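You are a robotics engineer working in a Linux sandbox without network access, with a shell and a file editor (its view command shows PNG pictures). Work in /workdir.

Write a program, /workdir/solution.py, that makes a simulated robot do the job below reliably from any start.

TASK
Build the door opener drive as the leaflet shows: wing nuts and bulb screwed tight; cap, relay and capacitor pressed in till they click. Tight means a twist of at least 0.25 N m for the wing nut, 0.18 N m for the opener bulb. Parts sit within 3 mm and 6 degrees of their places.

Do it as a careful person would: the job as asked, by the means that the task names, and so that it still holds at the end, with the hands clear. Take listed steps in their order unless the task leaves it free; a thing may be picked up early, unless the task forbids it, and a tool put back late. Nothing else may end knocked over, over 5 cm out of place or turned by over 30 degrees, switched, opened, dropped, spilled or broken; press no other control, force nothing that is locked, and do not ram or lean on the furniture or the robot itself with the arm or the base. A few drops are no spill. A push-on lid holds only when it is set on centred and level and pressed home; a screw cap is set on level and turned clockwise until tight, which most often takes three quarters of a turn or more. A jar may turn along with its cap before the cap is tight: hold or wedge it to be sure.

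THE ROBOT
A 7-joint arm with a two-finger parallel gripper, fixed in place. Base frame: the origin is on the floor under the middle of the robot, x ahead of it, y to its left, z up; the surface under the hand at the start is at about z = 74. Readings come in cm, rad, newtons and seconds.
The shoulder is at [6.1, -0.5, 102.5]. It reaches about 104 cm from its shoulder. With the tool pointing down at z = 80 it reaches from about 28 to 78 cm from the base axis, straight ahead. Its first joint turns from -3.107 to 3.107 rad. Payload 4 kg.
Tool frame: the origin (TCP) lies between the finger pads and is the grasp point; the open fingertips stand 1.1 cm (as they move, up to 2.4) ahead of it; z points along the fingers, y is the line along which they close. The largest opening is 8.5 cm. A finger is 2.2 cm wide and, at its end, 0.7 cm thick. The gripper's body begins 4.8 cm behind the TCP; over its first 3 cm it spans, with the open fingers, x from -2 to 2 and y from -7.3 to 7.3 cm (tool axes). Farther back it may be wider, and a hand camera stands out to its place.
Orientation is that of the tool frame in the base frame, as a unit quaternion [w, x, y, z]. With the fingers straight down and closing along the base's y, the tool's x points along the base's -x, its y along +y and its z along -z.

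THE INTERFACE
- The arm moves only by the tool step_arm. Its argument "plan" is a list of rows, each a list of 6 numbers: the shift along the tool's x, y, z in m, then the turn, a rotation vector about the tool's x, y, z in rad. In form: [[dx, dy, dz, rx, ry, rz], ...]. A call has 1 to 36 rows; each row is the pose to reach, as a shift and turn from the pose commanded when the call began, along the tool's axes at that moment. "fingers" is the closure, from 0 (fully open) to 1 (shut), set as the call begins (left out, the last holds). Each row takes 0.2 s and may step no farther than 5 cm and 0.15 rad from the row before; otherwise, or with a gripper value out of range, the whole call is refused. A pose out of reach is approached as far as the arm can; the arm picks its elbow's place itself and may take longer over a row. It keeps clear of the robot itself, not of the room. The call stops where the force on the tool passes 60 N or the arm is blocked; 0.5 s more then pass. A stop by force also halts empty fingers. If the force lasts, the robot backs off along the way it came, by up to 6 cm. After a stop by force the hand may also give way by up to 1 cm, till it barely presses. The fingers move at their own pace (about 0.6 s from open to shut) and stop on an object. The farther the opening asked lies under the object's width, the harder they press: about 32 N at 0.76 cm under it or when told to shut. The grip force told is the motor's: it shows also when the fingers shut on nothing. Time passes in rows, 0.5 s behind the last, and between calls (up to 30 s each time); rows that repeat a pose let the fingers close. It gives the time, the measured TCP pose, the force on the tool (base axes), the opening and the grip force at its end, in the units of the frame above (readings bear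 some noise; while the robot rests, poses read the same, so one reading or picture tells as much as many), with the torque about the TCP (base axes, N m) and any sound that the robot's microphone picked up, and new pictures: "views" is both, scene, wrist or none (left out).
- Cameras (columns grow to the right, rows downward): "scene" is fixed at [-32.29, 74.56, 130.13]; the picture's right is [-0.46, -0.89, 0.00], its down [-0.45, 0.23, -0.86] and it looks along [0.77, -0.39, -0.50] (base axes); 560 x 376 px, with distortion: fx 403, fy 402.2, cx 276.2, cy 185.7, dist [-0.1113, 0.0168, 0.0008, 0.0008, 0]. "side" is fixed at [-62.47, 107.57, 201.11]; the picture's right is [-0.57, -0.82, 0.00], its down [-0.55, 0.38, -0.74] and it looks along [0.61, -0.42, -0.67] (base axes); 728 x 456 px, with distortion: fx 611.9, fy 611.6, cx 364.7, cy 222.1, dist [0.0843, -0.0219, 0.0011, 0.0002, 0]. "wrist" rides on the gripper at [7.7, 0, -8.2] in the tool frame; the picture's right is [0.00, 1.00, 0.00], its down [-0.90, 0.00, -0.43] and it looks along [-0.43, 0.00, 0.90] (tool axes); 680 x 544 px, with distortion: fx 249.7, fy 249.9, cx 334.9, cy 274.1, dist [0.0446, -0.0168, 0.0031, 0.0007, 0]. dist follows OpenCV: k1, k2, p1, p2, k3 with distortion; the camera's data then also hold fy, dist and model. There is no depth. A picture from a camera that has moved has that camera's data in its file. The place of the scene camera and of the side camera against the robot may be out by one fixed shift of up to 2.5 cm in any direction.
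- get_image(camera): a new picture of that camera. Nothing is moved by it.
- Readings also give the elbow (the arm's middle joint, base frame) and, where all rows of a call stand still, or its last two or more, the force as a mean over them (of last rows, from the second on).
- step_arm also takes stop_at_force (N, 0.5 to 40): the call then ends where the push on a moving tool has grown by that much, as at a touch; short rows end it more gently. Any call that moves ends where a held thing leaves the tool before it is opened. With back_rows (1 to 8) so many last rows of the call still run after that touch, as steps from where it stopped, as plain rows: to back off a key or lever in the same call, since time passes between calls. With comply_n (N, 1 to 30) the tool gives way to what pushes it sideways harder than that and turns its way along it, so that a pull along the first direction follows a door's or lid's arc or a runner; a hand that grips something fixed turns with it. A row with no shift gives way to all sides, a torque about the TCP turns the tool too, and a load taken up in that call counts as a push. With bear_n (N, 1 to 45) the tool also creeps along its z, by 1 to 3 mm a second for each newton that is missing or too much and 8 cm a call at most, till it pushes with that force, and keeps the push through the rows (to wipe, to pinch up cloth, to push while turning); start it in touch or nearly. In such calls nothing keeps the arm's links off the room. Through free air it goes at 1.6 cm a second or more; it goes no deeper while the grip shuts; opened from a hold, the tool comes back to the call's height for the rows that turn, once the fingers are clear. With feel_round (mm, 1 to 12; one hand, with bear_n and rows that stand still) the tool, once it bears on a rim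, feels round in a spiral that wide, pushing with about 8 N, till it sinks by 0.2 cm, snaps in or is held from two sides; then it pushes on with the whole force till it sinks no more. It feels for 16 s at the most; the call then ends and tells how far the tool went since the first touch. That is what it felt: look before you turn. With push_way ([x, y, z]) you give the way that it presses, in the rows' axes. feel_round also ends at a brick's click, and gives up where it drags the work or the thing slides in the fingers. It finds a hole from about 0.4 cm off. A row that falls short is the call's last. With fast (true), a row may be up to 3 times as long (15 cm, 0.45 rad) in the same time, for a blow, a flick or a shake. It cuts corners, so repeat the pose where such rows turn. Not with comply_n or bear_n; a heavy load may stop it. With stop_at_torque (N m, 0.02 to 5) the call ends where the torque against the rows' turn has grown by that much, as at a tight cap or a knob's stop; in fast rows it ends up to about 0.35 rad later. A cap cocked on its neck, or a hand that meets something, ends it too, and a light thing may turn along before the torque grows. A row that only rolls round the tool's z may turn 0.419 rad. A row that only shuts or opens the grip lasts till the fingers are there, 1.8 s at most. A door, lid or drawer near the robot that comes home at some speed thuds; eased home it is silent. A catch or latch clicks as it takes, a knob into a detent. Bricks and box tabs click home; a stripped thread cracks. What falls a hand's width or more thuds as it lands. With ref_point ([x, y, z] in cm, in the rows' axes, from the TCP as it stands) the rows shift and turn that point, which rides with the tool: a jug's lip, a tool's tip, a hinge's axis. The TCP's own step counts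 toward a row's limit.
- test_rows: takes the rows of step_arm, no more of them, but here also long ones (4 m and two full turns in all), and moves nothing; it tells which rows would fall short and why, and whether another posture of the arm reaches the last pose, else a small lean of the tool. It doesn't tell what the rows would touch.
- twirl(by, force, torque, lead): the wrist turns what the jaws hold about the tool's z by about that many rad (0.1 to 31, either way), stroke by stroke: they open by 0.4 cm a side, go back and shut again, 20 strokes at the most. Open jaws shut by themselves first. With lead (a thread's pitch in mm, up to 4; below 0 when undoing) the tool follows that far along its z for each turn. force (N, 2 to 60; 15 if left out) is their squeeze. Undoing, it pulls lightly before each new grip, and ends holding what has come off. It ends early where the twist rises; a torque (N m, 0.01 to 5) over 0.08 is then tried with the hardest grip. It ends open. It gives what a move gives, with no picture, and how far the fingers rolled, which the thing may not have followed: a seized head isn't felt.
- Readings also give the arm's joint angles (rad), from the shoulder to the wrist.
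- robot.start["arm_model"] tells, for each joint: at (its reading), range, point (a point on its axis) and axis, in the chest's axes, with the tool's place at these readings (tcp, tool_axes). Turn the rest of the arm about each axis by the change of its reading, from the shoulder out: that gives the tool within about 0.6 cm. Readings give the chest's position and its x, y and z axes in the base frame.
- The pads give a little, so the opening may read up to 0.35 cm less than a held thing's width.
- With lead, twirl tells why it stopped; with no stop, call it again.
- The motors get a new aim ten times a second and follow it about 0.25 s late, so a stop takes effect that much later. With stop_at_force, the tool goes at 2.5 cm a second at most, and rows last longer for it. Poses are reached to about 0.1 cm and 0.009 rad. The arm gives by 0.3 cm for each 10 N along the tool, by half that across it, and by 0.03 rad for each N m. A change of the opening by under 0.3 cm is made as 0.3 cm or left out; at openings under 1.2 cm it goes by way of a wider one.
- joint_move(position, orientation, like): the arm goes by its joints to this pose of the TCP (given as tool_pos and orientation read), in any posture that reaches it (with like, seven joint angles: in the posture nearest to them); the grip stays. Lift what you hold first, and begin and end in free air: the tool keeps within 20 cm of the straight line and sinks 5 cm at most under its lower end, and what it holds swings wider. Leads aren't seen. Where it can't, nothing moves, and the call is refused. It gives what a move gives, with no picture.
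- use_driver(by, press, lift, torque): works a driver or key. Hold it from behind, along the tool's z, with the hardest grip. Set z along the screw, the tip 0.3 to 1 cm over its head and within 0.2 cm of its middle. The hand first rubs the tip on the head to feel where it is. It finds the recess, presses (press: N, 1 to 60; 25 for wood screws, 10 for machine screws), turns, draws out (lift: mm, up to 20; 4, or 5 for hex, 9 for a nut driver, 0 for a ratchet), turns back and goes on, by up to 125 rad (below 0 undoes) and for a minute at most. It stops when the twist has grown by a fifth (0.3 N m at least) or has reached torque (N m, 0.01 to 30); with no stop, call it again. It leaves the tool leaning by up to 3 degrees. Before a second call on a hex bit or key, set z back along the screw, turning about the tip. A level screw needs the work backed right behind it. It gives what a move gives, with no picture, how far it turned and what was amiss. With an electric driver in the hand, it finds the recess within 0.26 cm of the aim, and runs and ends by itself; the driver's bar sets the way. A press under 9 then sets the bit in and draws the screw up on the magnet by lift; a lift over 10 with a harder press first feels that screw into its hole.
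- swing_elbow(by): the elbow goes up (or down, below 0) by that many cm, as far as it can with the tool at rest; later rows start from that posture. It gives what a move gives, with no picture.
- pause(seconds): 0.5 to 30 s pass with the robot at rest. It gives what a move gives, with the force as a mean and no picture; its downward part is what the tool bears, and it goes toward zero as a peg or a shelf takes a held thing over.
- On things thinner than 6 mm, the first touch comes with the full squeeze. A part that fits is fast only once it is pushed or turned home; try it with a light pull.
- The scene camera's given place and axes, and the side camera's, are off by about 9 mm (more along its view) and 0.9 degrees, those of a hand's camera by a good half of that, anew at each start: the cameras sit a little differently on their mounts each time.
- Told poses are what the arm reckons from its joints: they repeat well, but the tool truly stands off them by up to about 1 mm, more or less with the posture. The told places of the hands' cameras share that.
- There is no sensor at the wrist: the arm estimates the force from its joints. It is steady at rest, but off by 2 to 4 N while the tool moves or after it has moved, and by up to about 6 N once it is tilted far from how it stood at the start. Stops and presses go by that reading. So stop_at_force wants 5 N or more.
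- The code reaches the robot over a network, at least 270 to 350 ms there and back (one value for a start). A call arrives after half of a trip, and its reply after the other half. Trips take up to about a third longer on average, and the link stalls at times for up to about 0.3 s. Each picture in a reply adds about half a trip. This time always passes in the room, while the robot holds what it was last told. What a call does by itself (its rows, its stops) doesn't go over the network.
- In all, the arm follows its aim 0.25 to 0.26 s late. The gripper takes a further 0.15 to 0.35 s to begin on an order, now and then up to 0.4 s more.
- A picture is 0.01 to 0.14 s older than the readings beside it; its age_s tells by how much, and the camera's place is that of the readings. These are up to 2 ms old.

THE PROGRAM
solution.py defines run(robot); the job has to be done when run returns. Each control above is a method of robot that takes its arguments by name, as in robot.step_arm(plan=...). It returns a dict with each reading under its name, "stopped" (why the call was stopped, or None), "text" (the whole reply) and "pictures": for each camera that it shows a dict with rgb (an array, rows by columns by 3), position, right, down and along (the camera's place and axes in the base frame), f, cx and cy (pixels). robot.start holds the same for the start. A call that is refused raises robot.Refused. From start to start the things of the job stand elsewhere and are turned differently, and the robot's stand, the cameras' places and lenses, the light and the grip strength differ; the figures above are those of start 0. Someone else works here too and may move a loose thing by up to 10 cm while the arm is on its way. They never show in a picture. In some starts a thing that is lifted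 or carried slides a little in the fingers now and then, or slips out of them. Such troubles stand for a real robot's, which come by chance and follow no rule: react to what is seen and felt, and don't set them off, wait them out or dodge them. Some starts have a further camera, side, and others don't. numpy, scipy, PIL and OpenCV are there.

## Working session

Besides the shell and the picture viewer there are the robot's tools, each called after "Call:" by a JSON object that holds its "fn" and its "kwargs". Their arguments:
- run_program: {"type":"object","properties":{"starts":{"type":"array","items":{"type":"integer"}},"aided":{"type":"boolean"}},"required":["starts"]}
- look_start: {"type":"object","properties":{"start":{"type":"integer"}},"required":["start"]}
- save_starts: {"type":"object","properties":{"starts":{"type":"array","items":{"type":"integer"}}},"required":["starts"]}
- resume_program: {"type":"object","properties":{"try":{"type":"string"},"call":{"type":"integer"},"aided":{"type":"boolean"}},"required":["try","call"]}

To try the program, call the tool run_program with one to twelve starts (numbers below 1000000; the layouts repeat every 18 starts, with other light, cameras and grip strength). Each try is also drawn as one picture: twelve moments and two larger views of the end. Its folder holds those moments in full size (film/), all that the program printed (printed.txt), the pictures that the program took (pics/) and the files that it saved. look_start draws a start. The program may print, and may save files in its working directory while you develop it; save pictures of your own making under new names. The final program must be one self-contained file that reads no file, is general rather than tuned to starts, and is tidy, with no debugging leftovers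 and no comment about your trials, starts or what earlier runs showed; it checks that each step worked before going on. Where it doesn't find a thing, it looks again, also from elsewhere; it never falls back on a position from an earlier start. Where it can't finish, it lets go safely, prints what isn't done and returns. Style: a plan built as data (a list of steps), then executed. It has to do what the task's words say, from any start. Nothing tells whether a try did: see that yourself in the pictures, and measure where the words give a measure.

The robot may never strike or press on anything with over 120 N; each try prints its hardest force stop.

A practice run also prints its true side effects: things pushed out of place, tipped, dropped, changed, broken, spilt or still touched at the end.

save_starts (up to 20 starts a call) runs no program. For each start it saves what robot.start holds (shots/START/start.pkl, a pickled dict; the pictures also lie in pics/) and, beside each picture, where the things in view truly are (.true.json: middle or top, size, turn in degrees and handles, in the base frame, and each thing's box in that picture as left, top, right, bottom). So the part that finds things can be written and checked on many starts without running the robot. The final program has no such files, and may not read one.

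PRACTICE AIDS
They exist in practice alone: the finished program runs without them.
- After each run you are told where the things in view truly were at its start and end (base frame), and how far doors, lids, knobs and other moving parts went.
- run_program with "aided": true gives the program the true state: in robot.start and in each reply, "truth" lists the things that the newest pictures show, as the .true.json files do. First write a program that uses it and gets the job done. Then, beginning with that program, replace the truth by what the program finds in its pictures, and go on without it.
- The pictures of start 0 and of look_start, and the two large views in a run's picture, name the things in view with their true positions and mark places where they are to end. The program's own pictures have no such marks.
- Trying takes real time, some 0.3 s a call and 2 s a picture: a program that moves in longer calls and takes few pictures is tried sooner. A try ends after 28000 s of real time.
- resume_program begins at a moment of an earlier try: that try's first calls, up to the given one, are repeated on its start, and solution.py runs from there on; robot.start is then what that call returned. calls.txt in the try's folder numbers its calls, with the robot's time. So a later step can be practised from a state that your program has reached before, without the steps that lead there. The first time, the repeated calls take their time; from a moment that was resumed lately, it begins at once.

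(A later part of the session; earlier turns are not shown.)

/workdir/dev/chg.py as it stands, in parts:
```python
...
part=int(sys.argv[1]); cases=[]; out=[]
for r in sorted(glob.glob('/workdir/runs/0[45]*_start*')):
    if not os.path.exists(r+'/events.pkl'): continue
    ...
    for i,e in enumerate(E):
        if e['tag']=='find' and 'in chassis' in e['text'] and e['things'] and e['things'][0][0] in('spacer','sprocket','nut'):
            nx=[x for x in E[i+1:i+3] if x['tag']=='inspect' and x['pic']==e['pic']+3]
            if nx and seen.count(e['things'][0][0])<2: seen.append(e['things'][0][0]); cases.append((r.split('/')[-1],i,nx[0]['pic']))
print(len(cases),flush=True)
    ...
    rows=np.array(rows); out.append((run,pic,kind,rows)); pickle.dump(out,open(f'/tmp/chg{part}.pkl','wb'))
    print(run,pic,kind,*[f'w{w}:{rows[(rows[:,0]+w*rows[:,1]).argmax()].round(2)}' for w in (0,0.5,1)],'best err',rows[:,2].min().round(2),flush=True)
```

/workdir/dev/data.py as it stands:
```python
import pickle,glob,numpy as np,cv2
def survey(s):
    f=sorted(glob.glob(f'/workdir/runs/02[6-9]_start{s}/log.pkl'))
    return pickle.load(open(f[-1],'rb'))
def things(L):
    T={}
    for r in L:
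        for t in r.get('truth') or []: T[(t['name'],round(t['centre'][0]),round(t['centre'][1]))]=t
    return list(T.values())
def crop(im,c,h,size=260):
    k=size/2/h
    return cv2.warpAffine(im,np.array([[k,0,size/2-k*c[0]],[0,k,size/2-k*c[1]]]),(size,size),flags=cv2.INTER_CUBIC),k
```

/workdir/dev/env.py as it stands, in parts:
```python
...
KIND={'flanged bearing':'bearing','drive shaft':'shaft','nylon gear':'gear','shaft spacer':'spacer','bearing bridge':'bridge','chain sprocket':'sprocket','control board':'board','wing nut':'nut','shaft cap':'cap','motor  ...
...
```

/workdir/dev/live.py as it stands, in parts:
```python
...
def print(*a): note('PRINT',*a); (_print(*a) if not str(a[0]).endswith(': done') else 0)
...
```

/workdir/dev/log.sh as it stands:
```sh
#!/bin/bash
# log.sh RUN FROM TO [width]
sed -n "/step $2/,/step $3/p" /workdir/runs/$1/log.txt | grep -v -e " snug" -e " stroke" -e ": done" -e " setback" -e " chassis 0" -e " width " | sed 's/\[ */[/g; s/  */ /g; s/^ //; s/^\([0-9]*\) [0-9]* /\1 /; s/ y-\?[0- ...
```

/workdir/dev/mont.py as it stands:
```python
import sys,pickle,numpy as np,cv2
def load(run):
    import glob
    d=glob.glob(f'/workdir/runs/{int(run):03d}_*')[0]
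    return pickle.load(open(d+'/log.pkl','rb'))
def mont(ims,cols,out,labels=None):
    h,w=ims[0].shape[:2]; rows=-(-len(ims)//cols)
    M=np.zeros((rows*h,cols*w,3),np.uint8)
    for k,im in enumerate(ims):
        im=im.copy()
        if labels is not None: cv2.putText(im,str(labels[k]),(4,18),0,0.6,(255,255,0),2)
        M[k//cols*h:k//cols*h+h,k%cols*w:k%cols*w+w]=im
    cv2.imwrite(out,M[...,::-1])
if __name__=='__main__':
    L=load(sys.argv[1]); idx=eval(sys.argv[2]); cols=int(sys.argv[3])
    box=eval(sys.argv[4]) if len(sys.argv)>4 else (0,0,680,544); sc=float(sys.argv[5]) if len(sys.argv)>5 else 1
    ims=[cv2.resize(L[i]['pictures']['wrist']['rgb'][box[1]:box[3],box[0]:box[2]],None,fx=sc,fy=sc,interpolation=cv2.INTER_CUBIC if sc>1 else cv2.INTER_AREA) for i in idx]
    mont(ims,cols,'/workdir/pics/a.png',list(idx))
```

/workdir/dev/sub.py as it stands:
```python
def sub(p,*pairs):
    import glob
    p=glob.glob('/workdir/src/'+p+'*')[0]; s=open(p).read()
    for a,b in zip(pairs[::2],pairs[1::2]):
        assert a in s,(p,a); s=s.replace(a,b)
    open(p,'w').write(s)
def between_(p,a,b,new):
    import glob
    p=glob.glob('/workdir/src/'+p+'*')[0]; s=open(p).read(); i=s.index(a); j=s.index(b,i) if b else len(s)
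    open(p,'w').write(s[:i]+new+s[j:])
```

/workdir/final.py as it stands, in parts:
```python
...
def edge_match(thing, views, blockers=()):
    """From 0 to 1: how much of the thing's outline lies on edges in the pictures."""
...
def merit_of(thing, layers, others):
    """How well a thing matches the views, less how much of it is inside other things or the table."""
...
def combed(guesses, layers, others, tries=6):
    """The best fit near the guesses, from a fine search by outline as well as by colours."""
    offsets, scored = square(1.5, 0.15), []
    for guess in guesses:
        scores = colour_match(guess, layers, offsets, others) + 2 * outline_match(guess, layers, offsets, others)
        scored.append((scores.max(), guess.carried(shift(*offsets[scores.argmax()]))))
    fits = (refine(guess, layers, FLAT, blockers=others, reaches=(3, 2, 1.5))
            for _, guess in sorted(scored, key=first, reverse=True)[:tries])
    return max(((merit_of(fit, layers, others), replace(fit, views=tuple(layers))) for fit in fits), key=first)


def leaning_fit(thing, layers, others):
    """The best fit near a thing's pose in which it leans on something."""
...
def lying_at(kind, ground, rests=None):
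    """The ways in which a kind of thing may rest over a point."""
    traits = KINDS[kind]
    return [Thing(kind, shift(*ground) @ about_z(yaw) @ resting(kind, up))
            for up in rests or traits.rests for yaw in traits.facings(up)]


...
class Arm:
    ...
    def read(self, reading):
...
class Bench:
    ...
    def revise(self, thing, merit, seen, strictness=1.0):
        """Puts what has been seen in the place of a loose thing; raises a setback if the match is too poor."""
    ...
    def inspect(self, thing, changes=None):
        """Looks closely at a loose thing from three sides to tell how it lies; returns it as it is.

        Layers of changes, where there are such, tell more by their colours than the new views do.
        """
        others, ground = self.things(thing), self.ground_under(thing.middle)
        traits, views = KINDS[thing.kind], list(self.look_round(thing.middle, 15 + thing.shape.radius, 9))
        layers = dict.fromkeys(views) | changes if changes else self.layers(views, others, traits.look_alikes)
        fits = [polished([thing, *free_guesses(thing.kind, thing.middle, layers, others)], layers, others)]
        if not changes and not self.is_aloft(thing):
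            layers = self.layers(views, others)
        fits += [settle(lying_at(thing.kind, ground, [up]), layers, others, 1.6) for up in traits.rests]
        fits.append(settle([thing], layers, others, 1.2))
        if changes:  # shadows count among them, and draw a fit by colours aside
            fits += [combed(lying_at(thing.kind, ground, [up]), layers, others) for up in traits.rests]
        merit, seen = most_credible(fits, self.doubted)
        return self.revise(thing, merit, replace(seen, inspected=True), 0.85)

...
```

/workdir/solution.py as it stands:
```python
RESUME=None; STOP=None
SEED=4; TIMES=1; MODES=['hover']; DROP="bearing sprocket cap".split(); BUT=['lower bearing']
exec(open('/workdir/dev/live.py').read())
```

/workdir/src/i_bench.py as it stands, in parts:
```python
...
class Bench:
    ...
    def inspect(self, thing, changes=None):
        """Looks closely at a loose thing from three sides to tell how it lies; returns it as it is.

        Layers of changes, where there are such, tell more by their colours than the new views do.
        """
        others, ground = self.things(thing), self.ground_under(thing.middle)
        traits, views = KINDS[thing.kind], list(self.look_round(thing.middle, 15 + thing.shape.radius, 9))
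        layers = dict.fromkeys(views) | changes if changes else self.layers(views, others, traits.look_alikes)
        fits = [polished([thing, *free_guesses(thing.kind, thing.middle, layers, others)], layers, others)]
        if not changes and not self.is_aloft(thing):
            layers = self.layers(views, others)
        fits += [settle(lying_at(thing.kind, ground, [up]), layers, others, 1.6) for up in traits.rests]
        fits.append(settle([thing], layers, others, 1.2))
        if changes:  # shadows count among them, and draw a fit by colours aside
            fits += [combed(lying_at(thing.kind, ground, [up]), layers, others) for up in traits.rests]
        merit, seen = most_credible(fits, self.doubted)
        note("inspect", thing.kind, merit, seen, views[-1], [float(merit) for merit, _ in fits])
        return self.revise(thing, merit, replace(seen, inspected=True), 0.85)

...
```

```bash
cd /workdir; cat > /tmp/e.py <<'E'
exec(open('/workdir/dev/sub.py').read())
sub('e_','''    return max(((merit_of(fit, layers, others), replace(fit, views=tuple(layers))) for fit in fits), key=first)


def leaning_fit''','''    return [(merit_of(fit, layers, others), replace(fit, views=tuple(layers))) for fit in fits]


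def by_outline(fits, views, others):
    """The fits, each with its merit lessened by as much as its outline matches worse than the best one's."""
    matches = [edge_match(fit, views, others) for _, fit in fits]
    return [(merit + match - max(matches), fit) for (merit, fit), match in zip(fits, matches)]


def leaning_fit''','''    """The best fit near the guesses, from a fine search by outline as well as by colours."""''','''    """Fits near the guesses with their merits, from a fine search by outline as well as by colours."""''')
sub('i_','''            fits += [combed(lying_at(thing.kind, ground, [up]), layers, others) for up in traits.rests]
''','''            for up in traits.rests:
                fits += combed(lying_at(thing.kind, ground, [up]), layers, others)
            fits = by_outline(fits, layers, others)
''','''views[-1], [float(merit) for merit, _ in fits])
        return self.revise(thing, merit, replace''','''views[-1], [float(merit) for merit, _ in fits[:6]])
        return self.revise(thing, merit, replace''')
E
python /tmp/e.py; sed -i "s/in('spacer','sprocket','nut')/in KINDS/; s/for w in (0,0.5,1)/for w in (0,)/; s/<2: seen/<(2 if e['things'][0][0] in('sprocket','nut') else 1): seen/; s#runs/0\[45\]\*#runs/0[345]*#" dev/chg.py; (python dev/chg.py 0 > /tmp/c1.txt 2>&1 &); (python dev/chg.py 1 > /tmp/c2.txt 2>&1 &) ; sleep 575; cat /tmp/c1.txt /tmp/c2.txt
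```

```text
50
037_start0 40 no baseline
037_start0 116 no baseline
037_start0 188 no baseline
037_start3 45 no baseline
037_start3 122 no baseline
037_start3 221 no baseline
037_start3 270 no baseline
037_start4 25 no baseline
037_start4 78 no baseline
037_start6 37 no baseline
037_start6 90 no baseline
037_start6 157 no baseline
038_start0 28 bridge w0:[0.66 0.8  0.06 0.81] best err 0.06
042_start47 72 nut w0:[ 0.4   0.25  1.19 31.  ] best err 0.23
042_start48 46 spacer w0:[0.59 0.68 0.09 0.  ] best err 0.09
042_start49 46 spacer w0:[0.44 0.43 0.11 0.  ] best err 0.11
049_start60 84 sprocket w0:[0.63 0.47 0.11 2.64] best err 0.11
049_start61 74 no baseline
049_start61 130 sprocket w0:[ 0.47  0.33  1.02 79.  ] best err 0.38
049_start62 81 no baseline
049_start62 127 sprocket w0:[0.41 0.45 0.04 0.  ] best err 0.04
049_start63 128 no baseline
050_start61 99 sprocket w0:[0.41 0.53 0.18 0.  ] best err 0.15
050_start62 99 sprocket w0:[0.58 0.47 0.11 1.86] best err 0.05
050_start63 88 no baseline
50
037_start0 90 no baseline
037_start0 143 no baseline
037_start3 25 no baseline
037_start3 97 no baseline
037_start3 162 no baseline
037_start3 243 no baseline
037_start3 300 no baseline
037_start4 45 no baseline
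037_start4 97 no baseline
037_start6 56 no baseline
037_start6 134 no baseline
037_start6 267 no baseline
042_start47 46 spacer w0:[0.53 0.48 0.12 0.  ] best err 0.1
042_start47 151 nut w0:[ 0.32  0.21 24.77  3.79] best err 20.22
042_start48 72 nut w0:[0.63 0.63 0.01 0.  ] best err 0.01
042_start50 46 spacer w0:[0.47 0.43 0.1  0.  ] best err 0.1
049_start60 103 no baseline
049_start61 119 sprocket w0:[ 0.41  0.32  1.1  60.  ] best err 0.08
049_start61 171 no baseline
049_start62 116 sprocket w0:[0.46 0.46 0.08 0.  ] best err 0.02
049_start63 113 sprocket w0:[0.59 0.51 0.23 0.42] best err 0.18
050_start61 88 sprocket w0:[0.41 0.53 0.22 0.  ] best err 0.15
050_start62 88 sprocket w0:[0.58 0.48 0.1  1.66] best err 0.1
050_start62 131 no baseline
050_start63 113 no baseline
```

```bash
cd /workdir; pkill -f chg.py; cp -r src dev/src_050; python dev/build.py install; md5sum solution.py; cat dev/ends.py; ls runs/050_start63
```

```text
used once: []
lines 2516 long: []
5e94c3146073366878d4d3a898a23f28  solution.py
exec(open('/workdir/dev/env.py').read())
for d in [g for a in sys.argv[1:] for g in sorted(glob.glob(f'/workdir/runs/{a}*/log.pkl'))]:
    if 'relay: done' not in open(d.replace('log.pkl','log.txt')).read(): continue
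    L=pickle.load(open(d,'rb')); last={}
    for r in L[-45:]:
        for t in r.get('truth',[]):
            k=KIND.get(t['name'],t['name'])
            if k=='bearing' and t['centre'][2]<80: continue
            last[k]=t
    s=last['shaft']['yaw']; w=lambda a,p:round((a+p/2)%p-p/2); c=last['opener chassis']['yaw']
    print(d.split('/')[3],'gear',w(last['gear']['yaw']-s,60),'sprocket',w(last['sprocket']['yaw']-s,60),'board',w(last['board']['yaw']-c,360),'bridge',w(last['bridge']['yaw']-c,180),'relay',w(last['relay']['yaw']-c,90),'tilts',{k:t['tilt'] for k,t in last.items() if t['tilt']>1 and k in KINDS})
calls.txt
events.pkl
film
film.png
log.pkl
log.txt
pics
printed.txt
solution.py
trace.txt
```

Call:
{"fn": "run_program", "kwargs": {"starts": [70,71,72,73]}}

```text
start 70: the program ran to its end; ended at 1540 s after 604 calls; force stops 0; side effects: none; picture: runs/051_start70/film.png
truly, at the start (base frame, cm): flanged bearing middle [13.8, 46.6, 75.0], turned 129.0 degrees; flanged bearing middle [-0.3, 52.7, 75.0], turned 160.0 degrees; drive shaft middle [27.2, 62.6, 80.4], turned -45.0 degrees; nylon gear middle [19.9, 30.5, 75.6], turned -53.0 degrees; shaft spacer middle [21.0, 49.8, 74.6], turned 11.0 degrees; bearing bridge middle [13.8, 66.8, 75.3], turned 45.0 degrees; chain sprocket middle [68.3, 8.9, 74.8], turned -131.0 degrees; control board middle [54.2, 40.1, 75.2], turned -28.0 degrees; wing nut middle [51.4, 7.5, 75.0], turned -133.0 degrees; wing nut middle [36.0, 16.9, 75.0], turned 68.0 degrees; shaft cap middle [58.2, 18.3, 74.8], turned 53.0 degrees; motor capacitor middle [56.4, 28.0, 75.7], turned 37.0 degrees; motor relay middle [57.0, -0.1, 75.5], turned 9.0 degrees; opener bulb middle [47.5, 16.1, 75.9],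 turned 138.0 degrees; opener chassis middle [37.5, 37.5, 78.6], turned -45.0 degrees
truly, at the end (base frame, cm): flanged bearing middle [35.1, 37.3, 75.8], turned 41.0 degrees; flanged bearing middle [35.1, 37.4, 82.4], turned 5.0 degrees; drive shaft middle [35.1, 37.3, 80.4], turned -102.0 degrees; nylon gear middle [35.1, 37.3, 78.5], turned -43.0 degrees; shaft spacer middle [35.1, 37.3, 80.7], turned -20.0 degrees; bearing bridge middle [35.1, 37.3, 82.2], turned 135.0 degrees; chain sprocket middle [35.1, 37.4, 84.3], turned -161.0 degrees; control board middle [42.1, 42.2, 77.9], turned -45.0 degrees; wing nut middle [39.2, 33.2, 83.6], turned 55.0 degrees; wing nut middle [31.0, 41.4, 83.6], turned -109.0 degrees; shaft cap middle [35.1, 37.4, 86.0], turned 51.0 degrees; motor capacitor middle [41.8, 25.8, 77.5], turned 10.0 degrees; motor relay middle [24.7, 42.0, 76.5], turned 136.0 degrees; opener bulb middle [49.0, 32.3, 79.4], turned 95.0 degrees; opener chassis middle [37.5, 37.5, 78.6], turned -45.0 degrees; leaflet middle [56.1, 62.7, 87.3], turned -42.0 degrees
lower bearing: done
shaft: done
gear: done
spacer: done
bridge: done
left wing nut: done
right wing nut: the part has slipped out of the fingers
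right wing nut: done
upper bearing: done
sprocket: done
cap: done
board: done
bulb: done
capacitor: done
relay: done

start 71: the program ran to its end; ended at 1605 s after 623 calls; force stops 0; side effects: none; picture: runs/051_start71/film.png
truly, at the start (base frame, cm): flanged bearing middle [17.2, 57.8, 75.0], turned -169.0 degrees; flanged bearing middle [24.9, 56.7, 75.0], turned -62.0 degrees; drive shaft middle [30.7, 66.1, 80.4], turned -45.0 degrees; nylon gear middle [39.2, 78.0, 75.6], turned -162.0 degrees; shaft spacer middle [6.5, 66.2, 74.6], turned -171.0 degrees; bearing bridge middle [17.3, 70.4, 75.3], turned 45.0 degrees; chain sprocket middle [58.6, -0.7, 74.8], turned -130.0 degrees; control board middle [65.4, 14.2, 74.8], turned 45.0 degrees; wing nut middle [59.8, 46.8, 75.0], turned -83.0 degrees; wing nut middle [35.8, 25.3, 75.0], turned 82.0 degrees; shaft cap middle [43.6, 19.0, 74.8], turned 179.0 degrees; motor capacitor middle [76.1, 36.3, 75.7], turned -56.0 degrees; motor relay middle [45.5, 13.6, 75.5], turned -162.0 degrees; opener bulb middle [71.5, 8.2, 75.9], turned -165.0 degrees; opener chassis middle [41.0, 41.0, 78.6], turned -45.0 degrees
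truly, at the end (base frame, cm): flanged bearing middle [38.7, 40.8, 75.8], turned 10.0 degrees; flanged bearing middle [38.7, 40.9, 82.4], turned 172.0 degrees; drive shaft middle [38.7, 40.9, 80.4], turned 141.0 degrees; nylon gear middle [38.7, 40.9, 78.5], turned 81.0 degrees; shaft spacer middle [38.7, 40.9, 80.7], turned 56.0 degrees; bearing bridge middle [38.7, 40.8, 82.2], turned -45.0 degrees; chain sprocket middle [38.7, 40.8, 84.3], turned -99.0 degrees; control board middle [45.6, 45.7, 77.9], turned -45.0 degrees; wing nut middle [42.7, 36.7, 83.6], turned 163.0 degrees; wing nut middle [34.5, 44.9, 83.6], turned -98.0 degrees; shaft cap middle [38.7, 40.9, 86.0], turned -70.0 degrees; motor capacitor middle [45.3, 29.3, 77.5], turned -30.0 degrees; motor relay middle [28.2, 45.6, 76.5], turned -135.0 degrees; opener bulb middle [52.5, 35.8, 79.4], turned 109.0 degrees; opener chassis middle [41.0, 41.0, 78.6], turned -45.0 degrees; leaflet middle [63.9, 63.7, 87.3], turned -41.0 degrees
lower bearing: done
shaft: done
gear: done
spacer: done
bridge: done
left wing nut: done
right wing nut: done
upper bearing: done
sprocket: done
cap: done
board: done
bulb: done
capacitor: done
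relay: done

start 72: the program ran to its end; ended at 1505 s after 599 calls; force stops 0; side effects: none; picture: runs/051_start72/film.png
truly, at the start (base frame, cm): flanged bearing middle [27.2, 35.0, 75.0], turned 139.0 degrees; flanged bearing middle [30.5, 53.8, 75.0], turned -141.0 degrees; drive shaft middle [34.3, 62.6, 80.4], turned -45.0 degrees; nylon gear middle [22.2, 48.1, 75.6], turned -57.0 degrees; shaft spacer middle [25.9, 56.7, 74.6], turned -46.0 degrees; bearing bridge middle [20.8, 66.8, 75.3], turned 45.0 degrees; chain sprocket middle [86.0, 23.8, 74.8], turned 173.0 degrees; control board middle [76.5, 38.7, 74.8], turned 48.0 degrees; wing nut middle [73.8, 9.5, 75.0], turned -16.0 degrees; wing nut middle [62.0, 6.1, 75.0], turned -3.0 degrees; shaft cap middle [56.1, 14.5, 74.8], turned 127.0 degrees; motor capacitor middle [38.2, 22.2, 75.7], turned 173.0 degrees; motor relay middle [52.5, 6.6, 75.5], turned 165.0 degrees; opener bulb middle [46.3, 15.0, 75.9], turned -107.0 degrees
truly, at the end (base frame, cm): flanged bearing middle [42.2, 37.3, 75.8], turned -40.0 degrees; flanged bearing middle [42.3, 37.3, 82.4], turned -16.0 degrees; drive shaft middle [42.2, 37.3, 80.4], turned -47.0 degrees; nylon gear middle [42.2, 37.3, 78.5], turned 74.0 degrees; shaft spacer middle [42.2, 37.3, 80.7], turned 86.0 degrees; bearing bridge middle [42.3, 37.2, 82.2], turned 135.0 degrees; chain sprocket middle [42.2, 37.3, 84.3], turned -105.0 degrees; control board middle [49.2, 42.2, 77.9], turned -45.0 degrees; wing nut middle [46.3, 33.2, 83.6], turned 154.0 degrees; wing nut middle [38.1, 41.4, 83.6], turned 82.0 degrees; shaft cap middle [42.3, 37.3, 86.0], turned -162.0 degrees; motor capacitor middle [48.9, 25.8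, 77.5], turned 2.0 degrees; motor relay middle [31.8, 42.0, 76.5], turned -45.0 degrees; opener bulb middle [56.1, 32.4, 79.4], turned 113.0 degrees; opener chassis middle [44.5, 37.5, 78.6], turned -45.0 degrees; leaflet middle [59.6, 65.1, 87.3], turned -61.0 degrees
lower bearing: done
shaft: done
gear: done
spacer: done
bridge: done
left wing nut: done
right wing nut: done
upper bearing: the fingers closed to 0.00 cm instead of 2.72 cm
upper bearing: done
sprocket: done
cap: done
board: done
bulb: done
capacitor: done
relay: done

start 73: the program ran to its end; ended at 1500 s after 593 calls; force stops 0; side effects: none; picture: runs/051_start73/film.png
truly, at the start (base frame, cm): flanged bearing middle [74.4, 5.6, 75.0], turned 109.0 degrees; flanged bearing middle [66.1, 1.9, 75.0], turned 13.0 degrees; drive shaft middle [80.3, -16.6, 80.4], turned -135.0 degrees; nylon gear middle [52.6, -4.1, 75.6], turned -117.0 degrees; shaft spacer middle [67.4, -7.0, 74.6], turned 91.0 degrees; bearing bridge middle [84.5, -3.2, 75.3], turned -45.0 degrees; chain sprocket middle [25.5, -34.4, 74.8], turned 76.0 degrees; control board middle [33.8, -55.2, 75.1], turned -59.0 degrees; wing nut middle [20.3, -55.0, 75.0], turned -113.0 degrees; wing nut middle [47.8, -56.8, 75.0], turned -123.0 degrees; shaft cap middle [38.0, -22.0, 74.8], turned -101.0 degrees; motor capacitor middle [22.9, -61.5, 75.7], turned -123.0 degrees; motor relay middle [40.1, -64.5, 75.5], turned 94.0 degrees; opener bulb middle [35.1, -41.3, 75.9], turned -154.0 degrees
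truly, at the end (base frame, cm): flanged bearing middle [55.0, -24.5, 82.4], turned -53.0 degrees; flanged bearing middle [55.0, -24.5, 75.8], turned 61.0 degrees; drive shaft middle [55.0, -24.5, 80.4], turned -11.0 degrees; nylon gear middle [55.0, -24.5, 78.5], turned 110.0 degrees; shaft spacer middle [55.0, -24.5, 80.7], turned -74.0 degrees; bearing bridge middle [55.0, -24.5, 82.2], turned -135.0 degrees; chain sprocket middle [55.1, -24.6, 84.3], turned -72.0 degrees; control board middle [59.8, -31.5, 77.9], turned -135.0 degrees; wing nut middle [59.1, -20.4, 83.6], turned 68.0 degrees; wing nut middle [50.9, -28.6, 83.6], turned -20.0 degrees; shaft cap middle [55.0, -24.5, 86.0], turned -167.0 degrees; motor capacitor middle [43.4, -31.3, 77.5], turned 179.0 degrees; motor relay middle [59.7, -14.1, 76.5], turned 136.0 degrees; opener bulb middle [50.0, -38.4, 79.4], turned 17.0 degrees; opener chassis middle [55.2, -26.9, 78.6], turned -135.0 degrees; leaflet middle [78.6, -45.5, 87.3], turned -147.0 degrees
lower bearing: done
shaft: done
gear: done
spacer: done
bridge: done
left wing nut: done
right wing nut: done
upper bearing: the fingers closed to 0.00 cm instead of 2.72 cm
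upper bearing: done
sprocket: done
cap: done
board: done
bulb: done
capacitor: done
relay: done
```

```bash
cd /workdir; ls runs/051_start70 runs/051_start70/film; tail -5 runs/051_start70/calls.txt | cut -c1-300; grep -il "truly\|centre" -r runs/051_start70 | head
```

```text
runs/051_start70:
calls.txt
film
film.png
pics
printed.txt
solution.py

runs/051_start70/film:
00_0s.png
01_43s.png
02_94s.png
03_184s.png
04_272s.png
05_374s.png
06_528s.png
07_732s.png
08_955s.png
09_1180s.png
10_1386s.png
11_1540s.png
600 1532.2 s step_arm
601 1534.0 s step_arm
602 1536.2 s step_arm
603 1537.3 s step_arm
604 1540.3 s step_arm
runs/051_start70/solution.py
```

View /workdir/runs/051_start73/film.png

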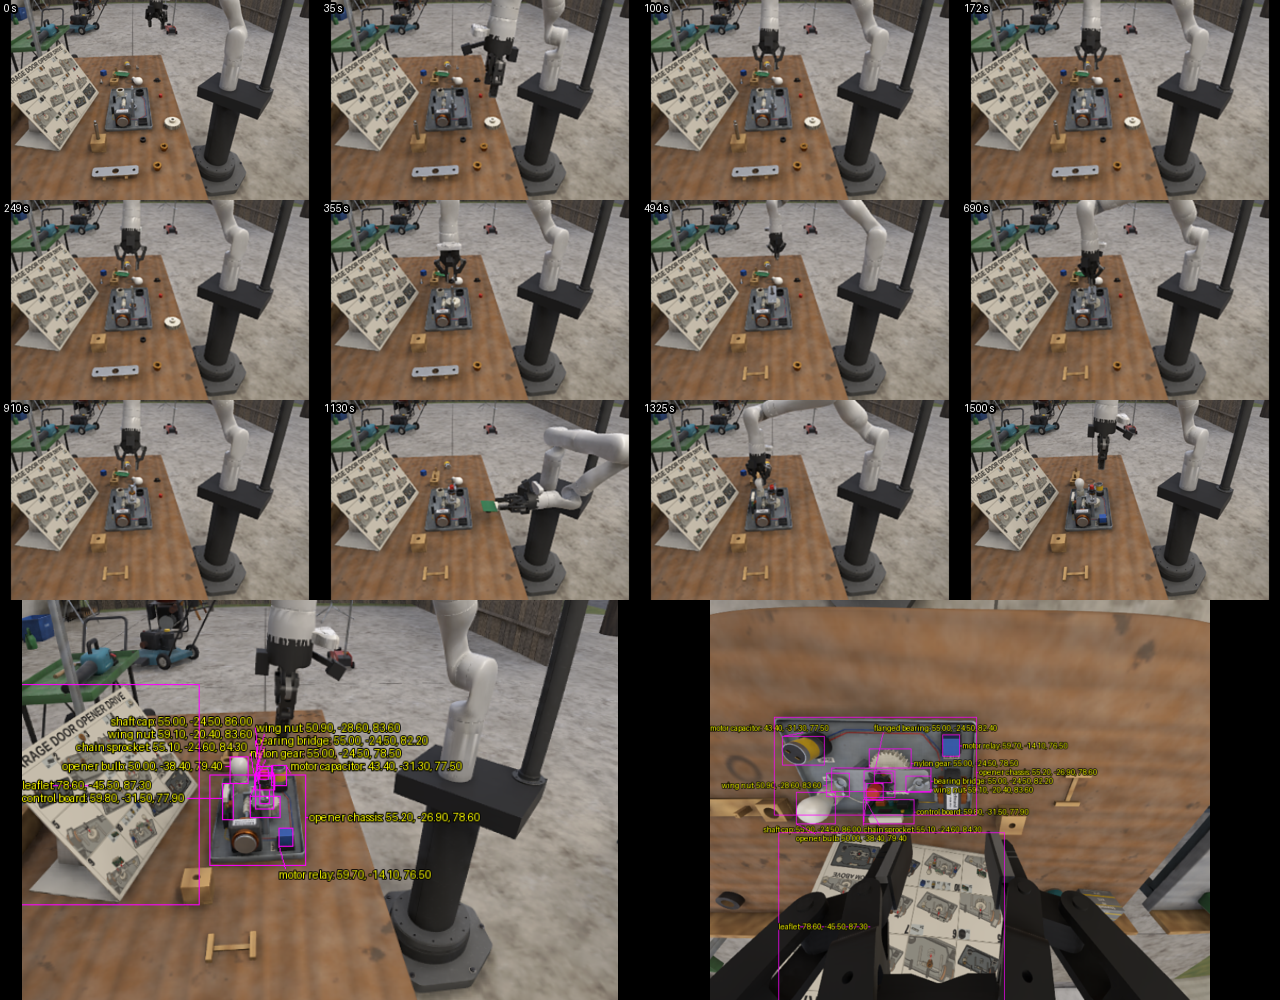

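Call:
{"fn": "run_program", "kwargs": {"starts": [74,75,76,77]}}

```text
start 74: the program ran to its end; ended at 1484 s after 581 calls; force stops 0; side effects: none; picture: runs/052_start74/film.png
truly, at the start (base frame, cm): flanged bearing middle [67.5, -3.0, 75.0], turned 120.0 degrees; flanged bearing middle [41.7, -11.2, 75.0], turned -161.0 degrees; drive shaft middle [73.2, -16.6, 80.4], turned -135.0 degrees; nylon gear middle [68.9, 9.0, 75.6], turned -48.0 degrees; shaft spacer middle [49.2, -4.0, 74.6], turned -37.0 degrees; bearing bridge middle [77.4, -3.2, 75.3], turned -45.0 degrees; chain sprocket middle [40.0, -73.5, 74.8], turned 39.0 degrees; control board middle [36.7, -54.6, 75.8], turned -143.0 degrees; wing nut middle [28.7, -26.7, 75.0], turned 18.0 degrees; wing nut middle [48.4, -46.9, 75.0], turned -137.0 degrees; shaft cap middle [33.7, -46.6, 74.8], turned 94.0 degrees; motor capacitor middle [23.0, -38.1, 75.7], turned -166.0 degrees; motor relay middle [7.9, -55.4, 75.5], turned -89.0 degrees; opener bulb middle [11.1, -35.6, 75.9], turned 149.0 degrees; opener chassis middle [48.1, -26.9, 78.6], turned -135.0 degrees; leaflet middle [61.7, -55.4, 87.3], turned -131.0 degrees
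truly, at the end (base frame, cm): flanged bearing middle [48.0, -24.6, 82.4], turned -144.0 degrees; flanged bearing middle [47.9, -24.5, 75.8], turned -95.0 degrees; drive shaft middle [47.9, -24.6, 80.4], turned -124.0 degrees; nylon gear middle [48.0, -24.5, 78.5], turned 56.0 degrees; shaft spacer middle [48.0, -24.5, 80.7], turned 93.0 degrees; bearing bridge middle [47.9, -24.5, 82.2], turned -135.0 degrees; chain sprocket middle [48.0, -24.6, 84.3], turned -63.0 degrees; control board middle [52.8, -31.5, 77.9], turned -135.0 degrees; wing nut middle [52.0, -20.4, 83.6], turned -93.0 degrees; wing nut middle [43.8, -28.6, 83.6], turned -3.0 degrees; shaft cap middle [48.0, -24.6, 86.0], turned 53.0 degrees; motor capacitor middle [36.4, -31.2, 77.5], turned -90.0 degrees; motor relay middle [52.6, -14.1, 76.5], turned -135.0 degrees; opener bulb middle [43.0, -38.4, 79.4], turned 6.0 degrees; opener chassis middle [48.1, -26.8, 78.6], turned -135.0 degrees
lower bearing: done
shaft: done
gear: done
spacer: done
bridge: done
left wing nut: done
right wing nut: done
upper bearing: done
sprocket: done
cap: done
board: done
bulb: done
capacitor: done
relay: done

start 75: the program ran to its end; ended at 1588 s after 602 calls; force stops 0; side effects: none; picture: runs/052_start75/film.png
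truly, at the start (base frame, cm): flanged bearing middle [10.7, 46.4, 75.0], turned 59.0 degrees; flanged bearing middle [35.3, 25.3, 75.0], turned 42.0 degrees; drive shaft middle [37.8, 59.1, 80.4], turned -45.0 degrees; nylon gear middle [10.1, 66.5, 75.6], turned -68.0 degrees; shaft spacer middle [29.1, 32.8, 74.6], turned 0.0 degrees; bearing bridge middle [24.6, 62.9, 75.3], turned 50.0 degrees; chain sprocket middle [63.3, -0.8, 74.8], turned -121.0 degrees; control board middle [76.4, -8.9, 74.8], turned -123.0 degrees; wing nut middle [61.8, 13.1, 75.0], turned 38.0 degrees; wing nut middle [74.2, 8.8, 75.0], turned -179.0 degrees; shaft cap middle [78.0, 25.0, 74.8], turned -11.0 degrees; motor capacitor middle [82.1, 36.6, 75.7], turned 87.0 degrees; motor relay middle [75.7, 1.9, 75.5], turned -168.0 degrees; opener bulb middle [43.0, 15.5, 75.9], turned 132.0 degrees; opener chassis middle [48.1, 34.0, 78.6], turned -45.0 degrees
truly, at the end (base frame, cm): flanged bearing middle [45.7, 33.8, 82.4], turned 28.0 degrees; flanged bearing middle [45.7, 33.8, 75.8], turned -128.0 degrees; drive shaft middle [45.7, 33.8, 80.3], turned -161.0 degrees; nylon gear middle [45.7, 33.8, 78.5], turned -98.0 degrees; shaft spacer middle [45.7, 33.8, 80.7], turned -150.0 degrees; bearing bridge middle [45.7, 33.7, 82.2], turned 135.0 degrees; chain sprocket middle [45.8, 33.8, 84.3], turned 18.0 degrees; control board middle [52.7, 38.7, 77.9], turned -45.0 degrees; wing nut middle [41.6, 37.8, 83.6], turned 69.0 degrees; wing nut middle [49.8, 29.6, 83.6], turned -90.0 degrees; shaft cap middle [45.7, 33.8, 86.0], turned 14.0 degrees; motor capacitor middle [52.5, 22.2, 77.5], turned 39.0 degrees; motor relay middle [35.3, 38.5, 76.5], turned -135.0 degrees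; opener bulb middle [59.6, 28.8, 79.4], turned 90.0 degrees; opener chassis middle [48.1, 34.0, 78.6], turned -45.0 degrees; leaflet middle [66.4, 63.7, 87.3], turned -37.0 degrees
lower bearing: done
shaft: done
gear: done
spacer: done
bridge: done
left wing nut: done
right wing nut: done
upper bearing: done
sprocket: done
cap: done
board: done
bulb: done
capacitor: done
relay: the fingers closed to 0.00 cm instead of 2.78 cm
relay: done

start 76: the program ran to its end; ended at 1470 s after 588 calls; force stops 0; side effects: none; picture: runs/052_start76/film.png
truly, at the start (base frame, cm): flanged bearing middle [21.5, 36.9, 75.0], turned -20.0 degrees; flanged bearing middle [7.3, 70.0, 75.0], turned 34.0 degrees; drive shaft middle [30.7, 66.1, 80.4], turned -45.0 degrees; nylon gear middle [13.2, 55.3, 75.6], turned -14.0 degrees; shaft spacer middle [45.6, 58.6, 74.6], turned -84.0 degrees; bearing bridge middle [17.3, 70.4, 75.3], turned 45.0 degrees; chain sprocket middle [57.3, 27.7, 74.8], turned -139.0 degrees; control board middle [63.5, 7.2, 74.8], turned -54.0 degrees; wing nut middle [51.6, 4.6, 75.0], turned 49.0 degrees; wing nut middle [59.4, 19.5, 75.0], turned 137.0 degrees; shaft cap middle [41.2, 17.2, 74.8], turned 87.0 degrees; motor capacitor middle [73.6, 12.9, 75.7], turned -14.0 degrees; motor relay middle [68.3, 16.8, 75.5], turned -135.0 degrees; opener bulb middle [51.2, 14.0, 75.9], turned -62.0 degrees; opener chassis middle [41.0, 41.0, 78.6], turned -45.0 degrees
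truly, at the end (base frame, cm): flanged bearing middle [38.7, 40.9, 75.8], turned -131.0 degrees; flanged bearing middle [38.7, 40.9, 82.4], turned -47.0 degrees; drive shaft middle [38.7, 40.9, 80.4], turned 110.0 degrees; nylon gear middle [38.7, 40.9, 78.5], turned -136.0 degrees; shaft spacer middle [38.6, 40.9, 80.7], turned -83.0 degrees; bearing bridge middle [38.7, 40.8, 82.2], turned -45.0 degrees; chain sprocket middle [38.7, 40.9, 84.3], turned -129.0 degrees; control board middle [45.6, 45.7, 77.9], turned -45.0 degrees; wing nut middle [34.5, 44.9, 83.6], turned -103.0 degrees; wing nut middle [42.7, 36.7, 83.6], turned -36.0 degrees; shaft cap middle [38.7, 40.9, 86.0], turned -179.0 degrees; motor capacitor middle [45.4, 29.3, 77.5], turned -5.0 degrees; motor relay middle [28.3, 45.6, 76.5], turned 46.0 degrees; opener bulb middle [52.5, 35.9, 79.4], turned 110.0 degrees; opener chassis middle [41.0, 41.0, 78.6], turned -45.0 degrees
lower bearing: done
shaft: done
gear: done
spacer: done
bridge: done
left wing nut: done
right wing nut: done
upper bearing: done
sprocket: done
cap: done
board: done
bulb: done
capacitor: done
relay: done

start 77: the program ran to its end; ended at 1672 s after 639 calls; force stops 0; side effects: none; picture: runs/052_start77/film.png
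truly, at the start (base frame, cm): flanged bearing middle [22.7, 43.1, 75.0], turned 102.0 degrees; flanged bearing middle [43.1, 60.5, 75.0], turned -41.0 degrees; drive shaft middle [37.8, 59.1, 80.4], turned -45.0 degrees; nylon gear middle [28.7, 51.8, 75.6], turned 19.0 degrees; shaft spacer middle [13.2, 63.2, 74.6], turned 59.0 degrees; bearing bridge middle [24.4, 63.3, 75.3], turned 45.0 degrees; chain sprocket middle [63.9, 39.9, 74.8], turned 45.0 degrees; control board middle [73.3, 10.0, 74.8], turned -6.0 degrees; wing nut middle [48.7, 9.3, 75.0], turned 137.0 degrees; wing nut middle [37.6, 18.6, 75.0], turned 130.0 degrees; shaft cap middle [57.2, -2.8, 74.8], turned 69.0 degrees; motor capacitor middle [62.1, 4.1, 75.7], turned -97.0 degrees; motor relay middle [79.3, -2.5, 75.5], turned -159.0 degrees; opener bulb middle [85.3, 26.9, 75.9], turned 171.0 degrees; opener chassis middle [48.1, 34.0, 78.6], turned -45.0 degrees
truly, at the end (base frame, cm): flanged bearing middle [45.8, 33.7, 75.8], turned -2.0 degrees; flanged bearing middle [45.8, 33.8, 82.4], turned -18.0 degrees; drive shaft middle [45.8, 33.7, 80.4], turned 139.0 degrees; nylon gear middle [45.8, 33.7, 78.5], turned -107.0 degrees; shaft spacer middle [45.8, 33.7, 80.7], turned -71.0 degrees; bearing bridge middle [45.8, 33.7, 82.2], turned 135.0 degrees; chain sprocket middle [45.8, 33.8, 84.3], turned 19.0 degrees; control board middle [52.7, 38.6, 77.9], turned -45.0 degrees; wing nut middle [49.8, 29.7, 83.6], turned -28.0 degrees; wing nut middle [41.6, 37.9, 83.6], turned -48.0 degrees; shaft cap middle [45.8, 33.7, 86.0], turned 6.0 degrees; motor capacitor middle [52.5, 22.2, 77.5], turned 1.0 degrees; motor relay middle [35.3, 38.5, 76.5], turned -135.0 degrees; opener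 bulb middle [59.6, 28.8, 79.4], turned 107.0 degrees; opener chassis middle [48.1, 34.0, 78.6], turned -45.0 degrees; leaflet middle [66.0, 65.1, 87.3], turned -59.0 degrees
lower bearing: the part has slipped out of the fingers
lower bearing: done
shaft: done
gear: done
spacer: done
bridge: done
left wing nut: done
right wing nut: the part has slipped out of the fingers
right wing nut: done
upper bearing: done
sprocket: done
cap: done
board: done
bulb: done
capacitor: done
relay: done
```

```bash
cd /workdir; python dev/ends.py 041 044 047 048; cat > /tmp/s.py <<'E'
exec(open('/workdir/dev/env.py').read())
w=lambda a,p:round((a+p/2)%p-p/2)
for r in sorted(glob.glob('/workdir/runs/04[1478]_start*')):
    L=pickle.load(open(r+'/log.pkl','rb')); E=pickle.load(open(r+'/events.pkl','rb')); out=[]
    for e in E:
        if e['tag']=='step' and len(e['fitted']) in(2,3,4,5,7,8,9,10,11):
            T={KIND.get(t['name']):t for t in L[e['pic']].get('truth',[])}
            if 'shaft' in T: out.append(f"{len(e['fitted'])}:s{T['shaft']['yaw']:.0f}"+(f"/{w(T['gear']['yaw']-T['shaft']['yaw'],60)}" if 'gear' in T and len(e['fitted'])>2 else ''))
    print(r[-8:],*out)
E
python /tmp/s.py; grep -n "" start0/pics/000_wrist.json | head -5; ls shots/0 shots/0/pics; python - <<'E'
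import json,glob
for f in glob.glob('/workdir/shots/0/pics/*scene*.true.json')[:1]:
    j=json.load(open(f)); print(json.dumps(j)[:2500])
E
```

```text
041_start43 gear 0 sprocket 0 board 0 bridge 0 relay 1 tilts {}
041_start44 gear -1 sprocket 4 board 0 bridge 0 relay -1 tilts {}
041_start45 gear -2 sprocket -1 board 0 bridge 0 relay 0 tilts {'board': 2}
041_start46 gear -3 sprocket 0 board 0 bridge 0 relay 0 tilts {}
044_start53 gear 0 sprocket 0 board 0 bridge 0 relay 0 tilts {}
044_start54 gear 0 sprocket 2 board 0 bridge 0 relay 0 tilts {}
044_start55 gear 1 sprocket 0 board 1 bridge 0 relay 1 tilts {}
044_start56 gear -1 sprocket 4 board 0 bridge 0 relay 0 tilts {}
047_start100003 gear 0 sprocket 2 board 0 bridge 0 relay 1 tilts {}
047_start57 gear -4 sprocket 0 board 0 bridge 0 relay 0 tilts {}
047_start58 gear 0 sprocket 3 board 0 bridge -1 relay 0 tilts {}
047_start59 gear -2 sprocket 0 board 0 bridge 0 relay 0 tilts {}
048_start11 gear -1 sprocket 4 board 0 bridge 0 relay 0 tilts {'board': 2}
048_start14 gear 0 sprocket -2 board -1 bridge 0 relay 0 tilts {}
048_start30 gear 0 sprocket -1 board 0 bridge 0 relay 0 tilts {}
048_start4 gear 3 sprocket -5 board 0 bridge 0 relay 0 tilts {}
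_start43 2:s135 3:s146/1 4:s147/0 5:s147/0 7:s147/0 8:s147/0 9:s145/2 10:s146/0 11:s146/0
_start44 2:s74 3:s75/1 4:s75/0 5:s75/0 7:s75/0 8:s75/0 9:s75/0 10:s76/0 11:s76/0
_start45 2:s-45 3:s-48/-1 4:s-48/-1 5:s-48/-1 7:s-48/-1 8:s-48/-1 9:s-48/-1 10:s-47/-2 11:s-47/-2
_start46 2:s143 3:s143/0 4:s142/0 5:s142/0 7:s143/0 8:s143/0 9:s143/0 10:s149/-3 11:s149/-3
_start53 2:s135 3:s135/1 4:s135/0 5:s135/0 7:s135/0 8:s135/0 9:s135/0 10:s135/0 11:s135/0
_start54 2:s-44 3:s-42/0 4:s-42/0 5:s-42/0 7:s-42/0 8:s-42/0 9:s-41/-1 10:s-41/0 11:s-41/0
_start55 2:s-14 3:s-18/0 4:s-18/0 5:s-18/0 7:s-18/0 8:s-18/0 9:s-18/0 10:s-18/1 11:s-18/1
_start56 2:s-133 3:s-130/1 4:s-130/1 5:s-130/1 7:s-130/0 8:s-130/0 9:s-130/0 10:s-129/-1 11:s-129/-1
rt100003 2:s-108 3:s-109/0 4:s-109/0 5:s-109/0 7:s-109/0 8:s-109/0 9:s-109/0 10:s-110/1 11:s-110/1
_start57 2:s15 3:s20/-6 4:s20/-6 5:s20/-6 7:s20/-6 8:s20/-6 9:s20/-6 10:s20/-4 11:s20/-4
_start58 2:s135 3:s135/0 4:s135/0 5:s135/0 7:s135/0 8:s135/0 9:s135/0 10:s135/0 11:s135/0
_start59 2:s16 3:s16/0 4:s16/0 5:s16/0 7:s16/0 8:s16/0 9:s16/0 10:s18/-2 11:s18/-2
_start11 2:s75 3:s78/3 4:s78/2 5:s79/1 7:s79/1 8:s79/0 9:s79/0 10:s80/-1 11:s80/-1
_start14 2:s74 3:s75/0 4:s75/0 5:s75/0 7:s75/0 8:s75/0 9:s75/0 10:s76/-1 11:s76/-1
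_start30 2:s135 3:s140/1 4:s140/1 5:s140/1 7:s140/1 8:s140/0 9:s142/1 10:s143/0 11:s143/0
8_start4 2:s73 3:s77/1 4:s77/1 5:s77/1 7:s77/1 8:s77/1 9:s75/3 10:s76/2 11:s76/2
1:{"position": [33.55, 20.28, 116.99], "right": [-0.0006, 1.0, -0.0005], "down": [0.9036, 0.0008, 0.4283], "along": [0.4283, -0.0002, -0.9036], "f": 249.7, "cx": 334.9, "cy": 274.1, "fy": 249.9, "dist": [0.0446, -0.0168, 0.0031, 0.0007, 0], "model": "radial", "age_s": 0.025}
shots/0:
pics
start.pkl

shots/0/pics:
000_scene.json
000_scene.png
000_scene.true.json
000_side.json
000_side.png
000_side.true.json
000_wrist.json
000_wrist.png
000_wrist.true.json
{"time_s": 0.0, "things": [{"name": "flanged bearing", "centre": [27.2, 35.0, 75.0], "size": [2.8, 2.8, 2.1], "yaw": 139.0, "tilt": 0, "foot_top_z": [74.0, 76.1], "box": [296, 234, 310, 247]}, {"name": "flanged bearing", "centre": [30.5, 53.8, 75.0], "size": [2.8, 2.8, 2.1], "yaw": -141.0, "tilt": 0, "foot_top_z": [74.0, 76.1], "box": [211, 249, 225, 263]}, {"name": "drive shaft", "centre": [34.3, 62.6, 80.4], "size": [1.3, 1.3, 11.9], "yaw": -45.0, "tilt": 0, "foot_top_z": [74.5, 86.4], "box": [163, 213, 173, 247]}, {"name": "nylon gear", "centre": [22.2, 48.1, 75.6], "size": [6.4, 6.2, 3.2], "yaw": -57.0, "tilt": 0, "foot_top_z": [74.0, 77.2], "box": [242, 258, 276, 289]}, {"name": "shaft spacer", "centre": [25.9, 56.7, 74.6], "size": [2.2, 2.2, 1.2], "yaw": -46.0, "tilt": 0, "foot_top_z": [74.0, 75.2], "box": [206, 270, 218, 282]}, {"name": "bearing bridge", "centre": [20.8, 66.8, 75.3], "size": [14.6, 3.6, 0.8], "yaw": 45.0, "tilt": 0, "foot_top_z": [74.9, 75.7], "box": [130, 290, 208, 326]}, {"name": "chain sprocket", "centre": [86.0, 23.8, 74.8], "size": [4.0, 4.0, 1.6], "yaw": 173.0, "tilt": 0, "foot_top_z": [74.0, 75.6], "box": [238, 134, 251, 142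]}, {"name": "control board", "centre": [76.5, 38.7, 74.8], "size": [9.0, 1.9, 7.0], "yaw": 48.0, "tilt": 95, "foot_top_z": [73.2, 76.5], "box": [206, 150, 229, 162]}, {"name": "wing nut", "centre": [73.8, 9.5, 75.0], "size": [3.8, 1.8, 2.0], "yaw": -16.0, "tilt": 0, "foot_top_z": [74.0, 76.0], "box": [296, 138, 301, 147]}, {"name": "wing nut", "centre": [62.0, 6.1, 75.0], "size": [3.8, 1.8, 2.0], "yaw": -3.0, "tilt": 0, "foot_top_z": [74.0, 76.0], "box": [323, 150, 330, 159]}, {"name": "shaft cap", "centre": [56.1, 14.5, 74.8], "size": [1.8, 1.8, 1.6], "yaw": 127.0, "tilt": 0, "foot_top_z": [74.0, 75.6], "box": [310, 165, 316, 173]}, {"name": "motor capacitor", "centre": [38.2, 22.2, 75.7], "size": [3.4, 3.4, 6.2], "yaw": 173.0, "tilt": 90, "foot_top_z": [74.0, 77.4], "box": [313, 190, 336, 213]}, {"name": "motor relay", "centre": [52.5, 6.6, 75.5], "size": [2.8, 2.8, 3.0], "yaw": 165.0, "tilt": 0, "foot_top_z": [74.0, 77.0], "box": [336, 159, 348, 173]}, {"name": "opener bulb", "centre": [46.3, 15.0, 75.9], "size": [4.6, 4.6, 8.4], "yaw": -107.0, "tilt": 80, "foot_top_z": [72.5, 79.3], "box": [319, 173, 340, 190]}, {"name": "opener chassis", "centre": [44.5, 37.5, 78.6], "size": [33.0, 19.0, 9.3], "yaw": -45.0, "tilt": 0, "foot_top_z": [74.0, 83.3], "box": [197, 169, 311, 256]}]}
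```

```bash
cd /workdir; dev/log.sh 047_start57 gear spacer 170; echo; dev/log.sh 041_start43 gear spacer 170; echo; dev/log.sh 048_start4 sprocket cap 170
```

```text
85 step gear
101 sight gear 0.83 <[10.05 66.51 75.57] tilt0.0 yaw49 err[-0.05 0.01 -0.03] t0> pic28
101 carry w2.58 0>0 c0.5 open4.6/4.6 seat=True
109 load 0.41 <[45.79 33.68 89.66] tilt0.5 yaw-162 err[-0.01 -0.12 -0.04] t0> pic29 [0.01 0.05 0.02] [0.1 -0.5 -0.2]
112 lowered -0.35 None [1.6 -0.9 0.3] False
115 shaft <[45.71 33.71 80.35] tilt0.4 yaw86 err[0.01 0.01 0.05] t0>
115 fitted gear 0.56 <[45.73 33.68 78.42] tilt0.2 yaw-161 err[0.03 -0.02 -0.08] t0> pic30 [0.01 -0.01 0.01]
115 step spacer

84 step gear
100 sight gear 0.88 <[17.06 41.79 75.57] tilt0.0 yaw42 err[-0.04 -0.11 -0.03] t0> pic28
100 carry w2.58 0>0 c0.1 open4.6/4.6 seat=True
105 >> stopped in row 5: the held thing left the tool; the commanded pose is now the measured one
105 PRINT gear: the part has slipped out of the fingers
116 find on table 0.85 <[17.22 41.7 75.57] tilt0.0 yaw42 err[0.02 -0.1 -0.03] t0> [0.85]
125 inspect gear 0.75 <[17.21 41.74 75.44] tilt0.9 yaw46 err[0.01 -0.06 -0.16] t0> pic34 [0.75 0.74 0.33 0.68 0.74]
129 sight gear 0.81 <[17.14 41.71 75.44] tilt0.9 yaw92 err[-0.06 -0.09 -0.16] t0> pic35
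129 carry w2.58 1>0 c0.1 open4.6/4.6 seat=True
137 load 0.36 <[38.57 40.72 89.62] tilt1.2 yaw134 err[-0.13 0.02 -0.18] t1> pic36 [-0.01 0.07 0.02] [0.2 -1.2 -0.3]
139 lowered 6.94 STOP [0.6 -0.1 1.4] False
140 felt -0.90 [-0.16 0.07] None
141 lowered -0.48 None [2.4 1.1 -2.5] False
144 shaft <[38.57 40.77 80.36] tilt0.7 yaw142 err[-0.03 -0.03 0.06] t0>
144 fitted gear 0.47 <[38.58 40.73 78.38] tilt0.7 yaw134 err[-0.02 0.03 -0.12] t0> pic37 [0.01 -0.02 -0.03]
144 step spacer

321 step sprocket
336 sight sprocket 0.67 <[57.41 27.84 74.79] tilt0.0 yaw101 err[0.11 0.14 -0.01] t0> pic66
336 carry w2.4 0>0 c0.2 open4.4/4.4 seat=True
344 load 0.47 <[38.7 40.91 88.96] tilt0.4 yaw8 err[-0. 0.01 0.06] t0> pic67 [0.05 0.02 -0.04] [-0. -0.5 0.4]
346 lowered 0.10 STOP [-2.4 -0.3 2.6] False
349 shaft <[38.77 40.95 80.37] tilt0.4 yaw11 err[0.07 0.05 -0.03] t0>
349 fitted sprocket 0.48 <[38.81 40.97 84.37] tilt0.4 yaw8 err[0.11 0.07 0.07] t0> pic68 [-0.02 0.01 0.14]
349 step cap
```

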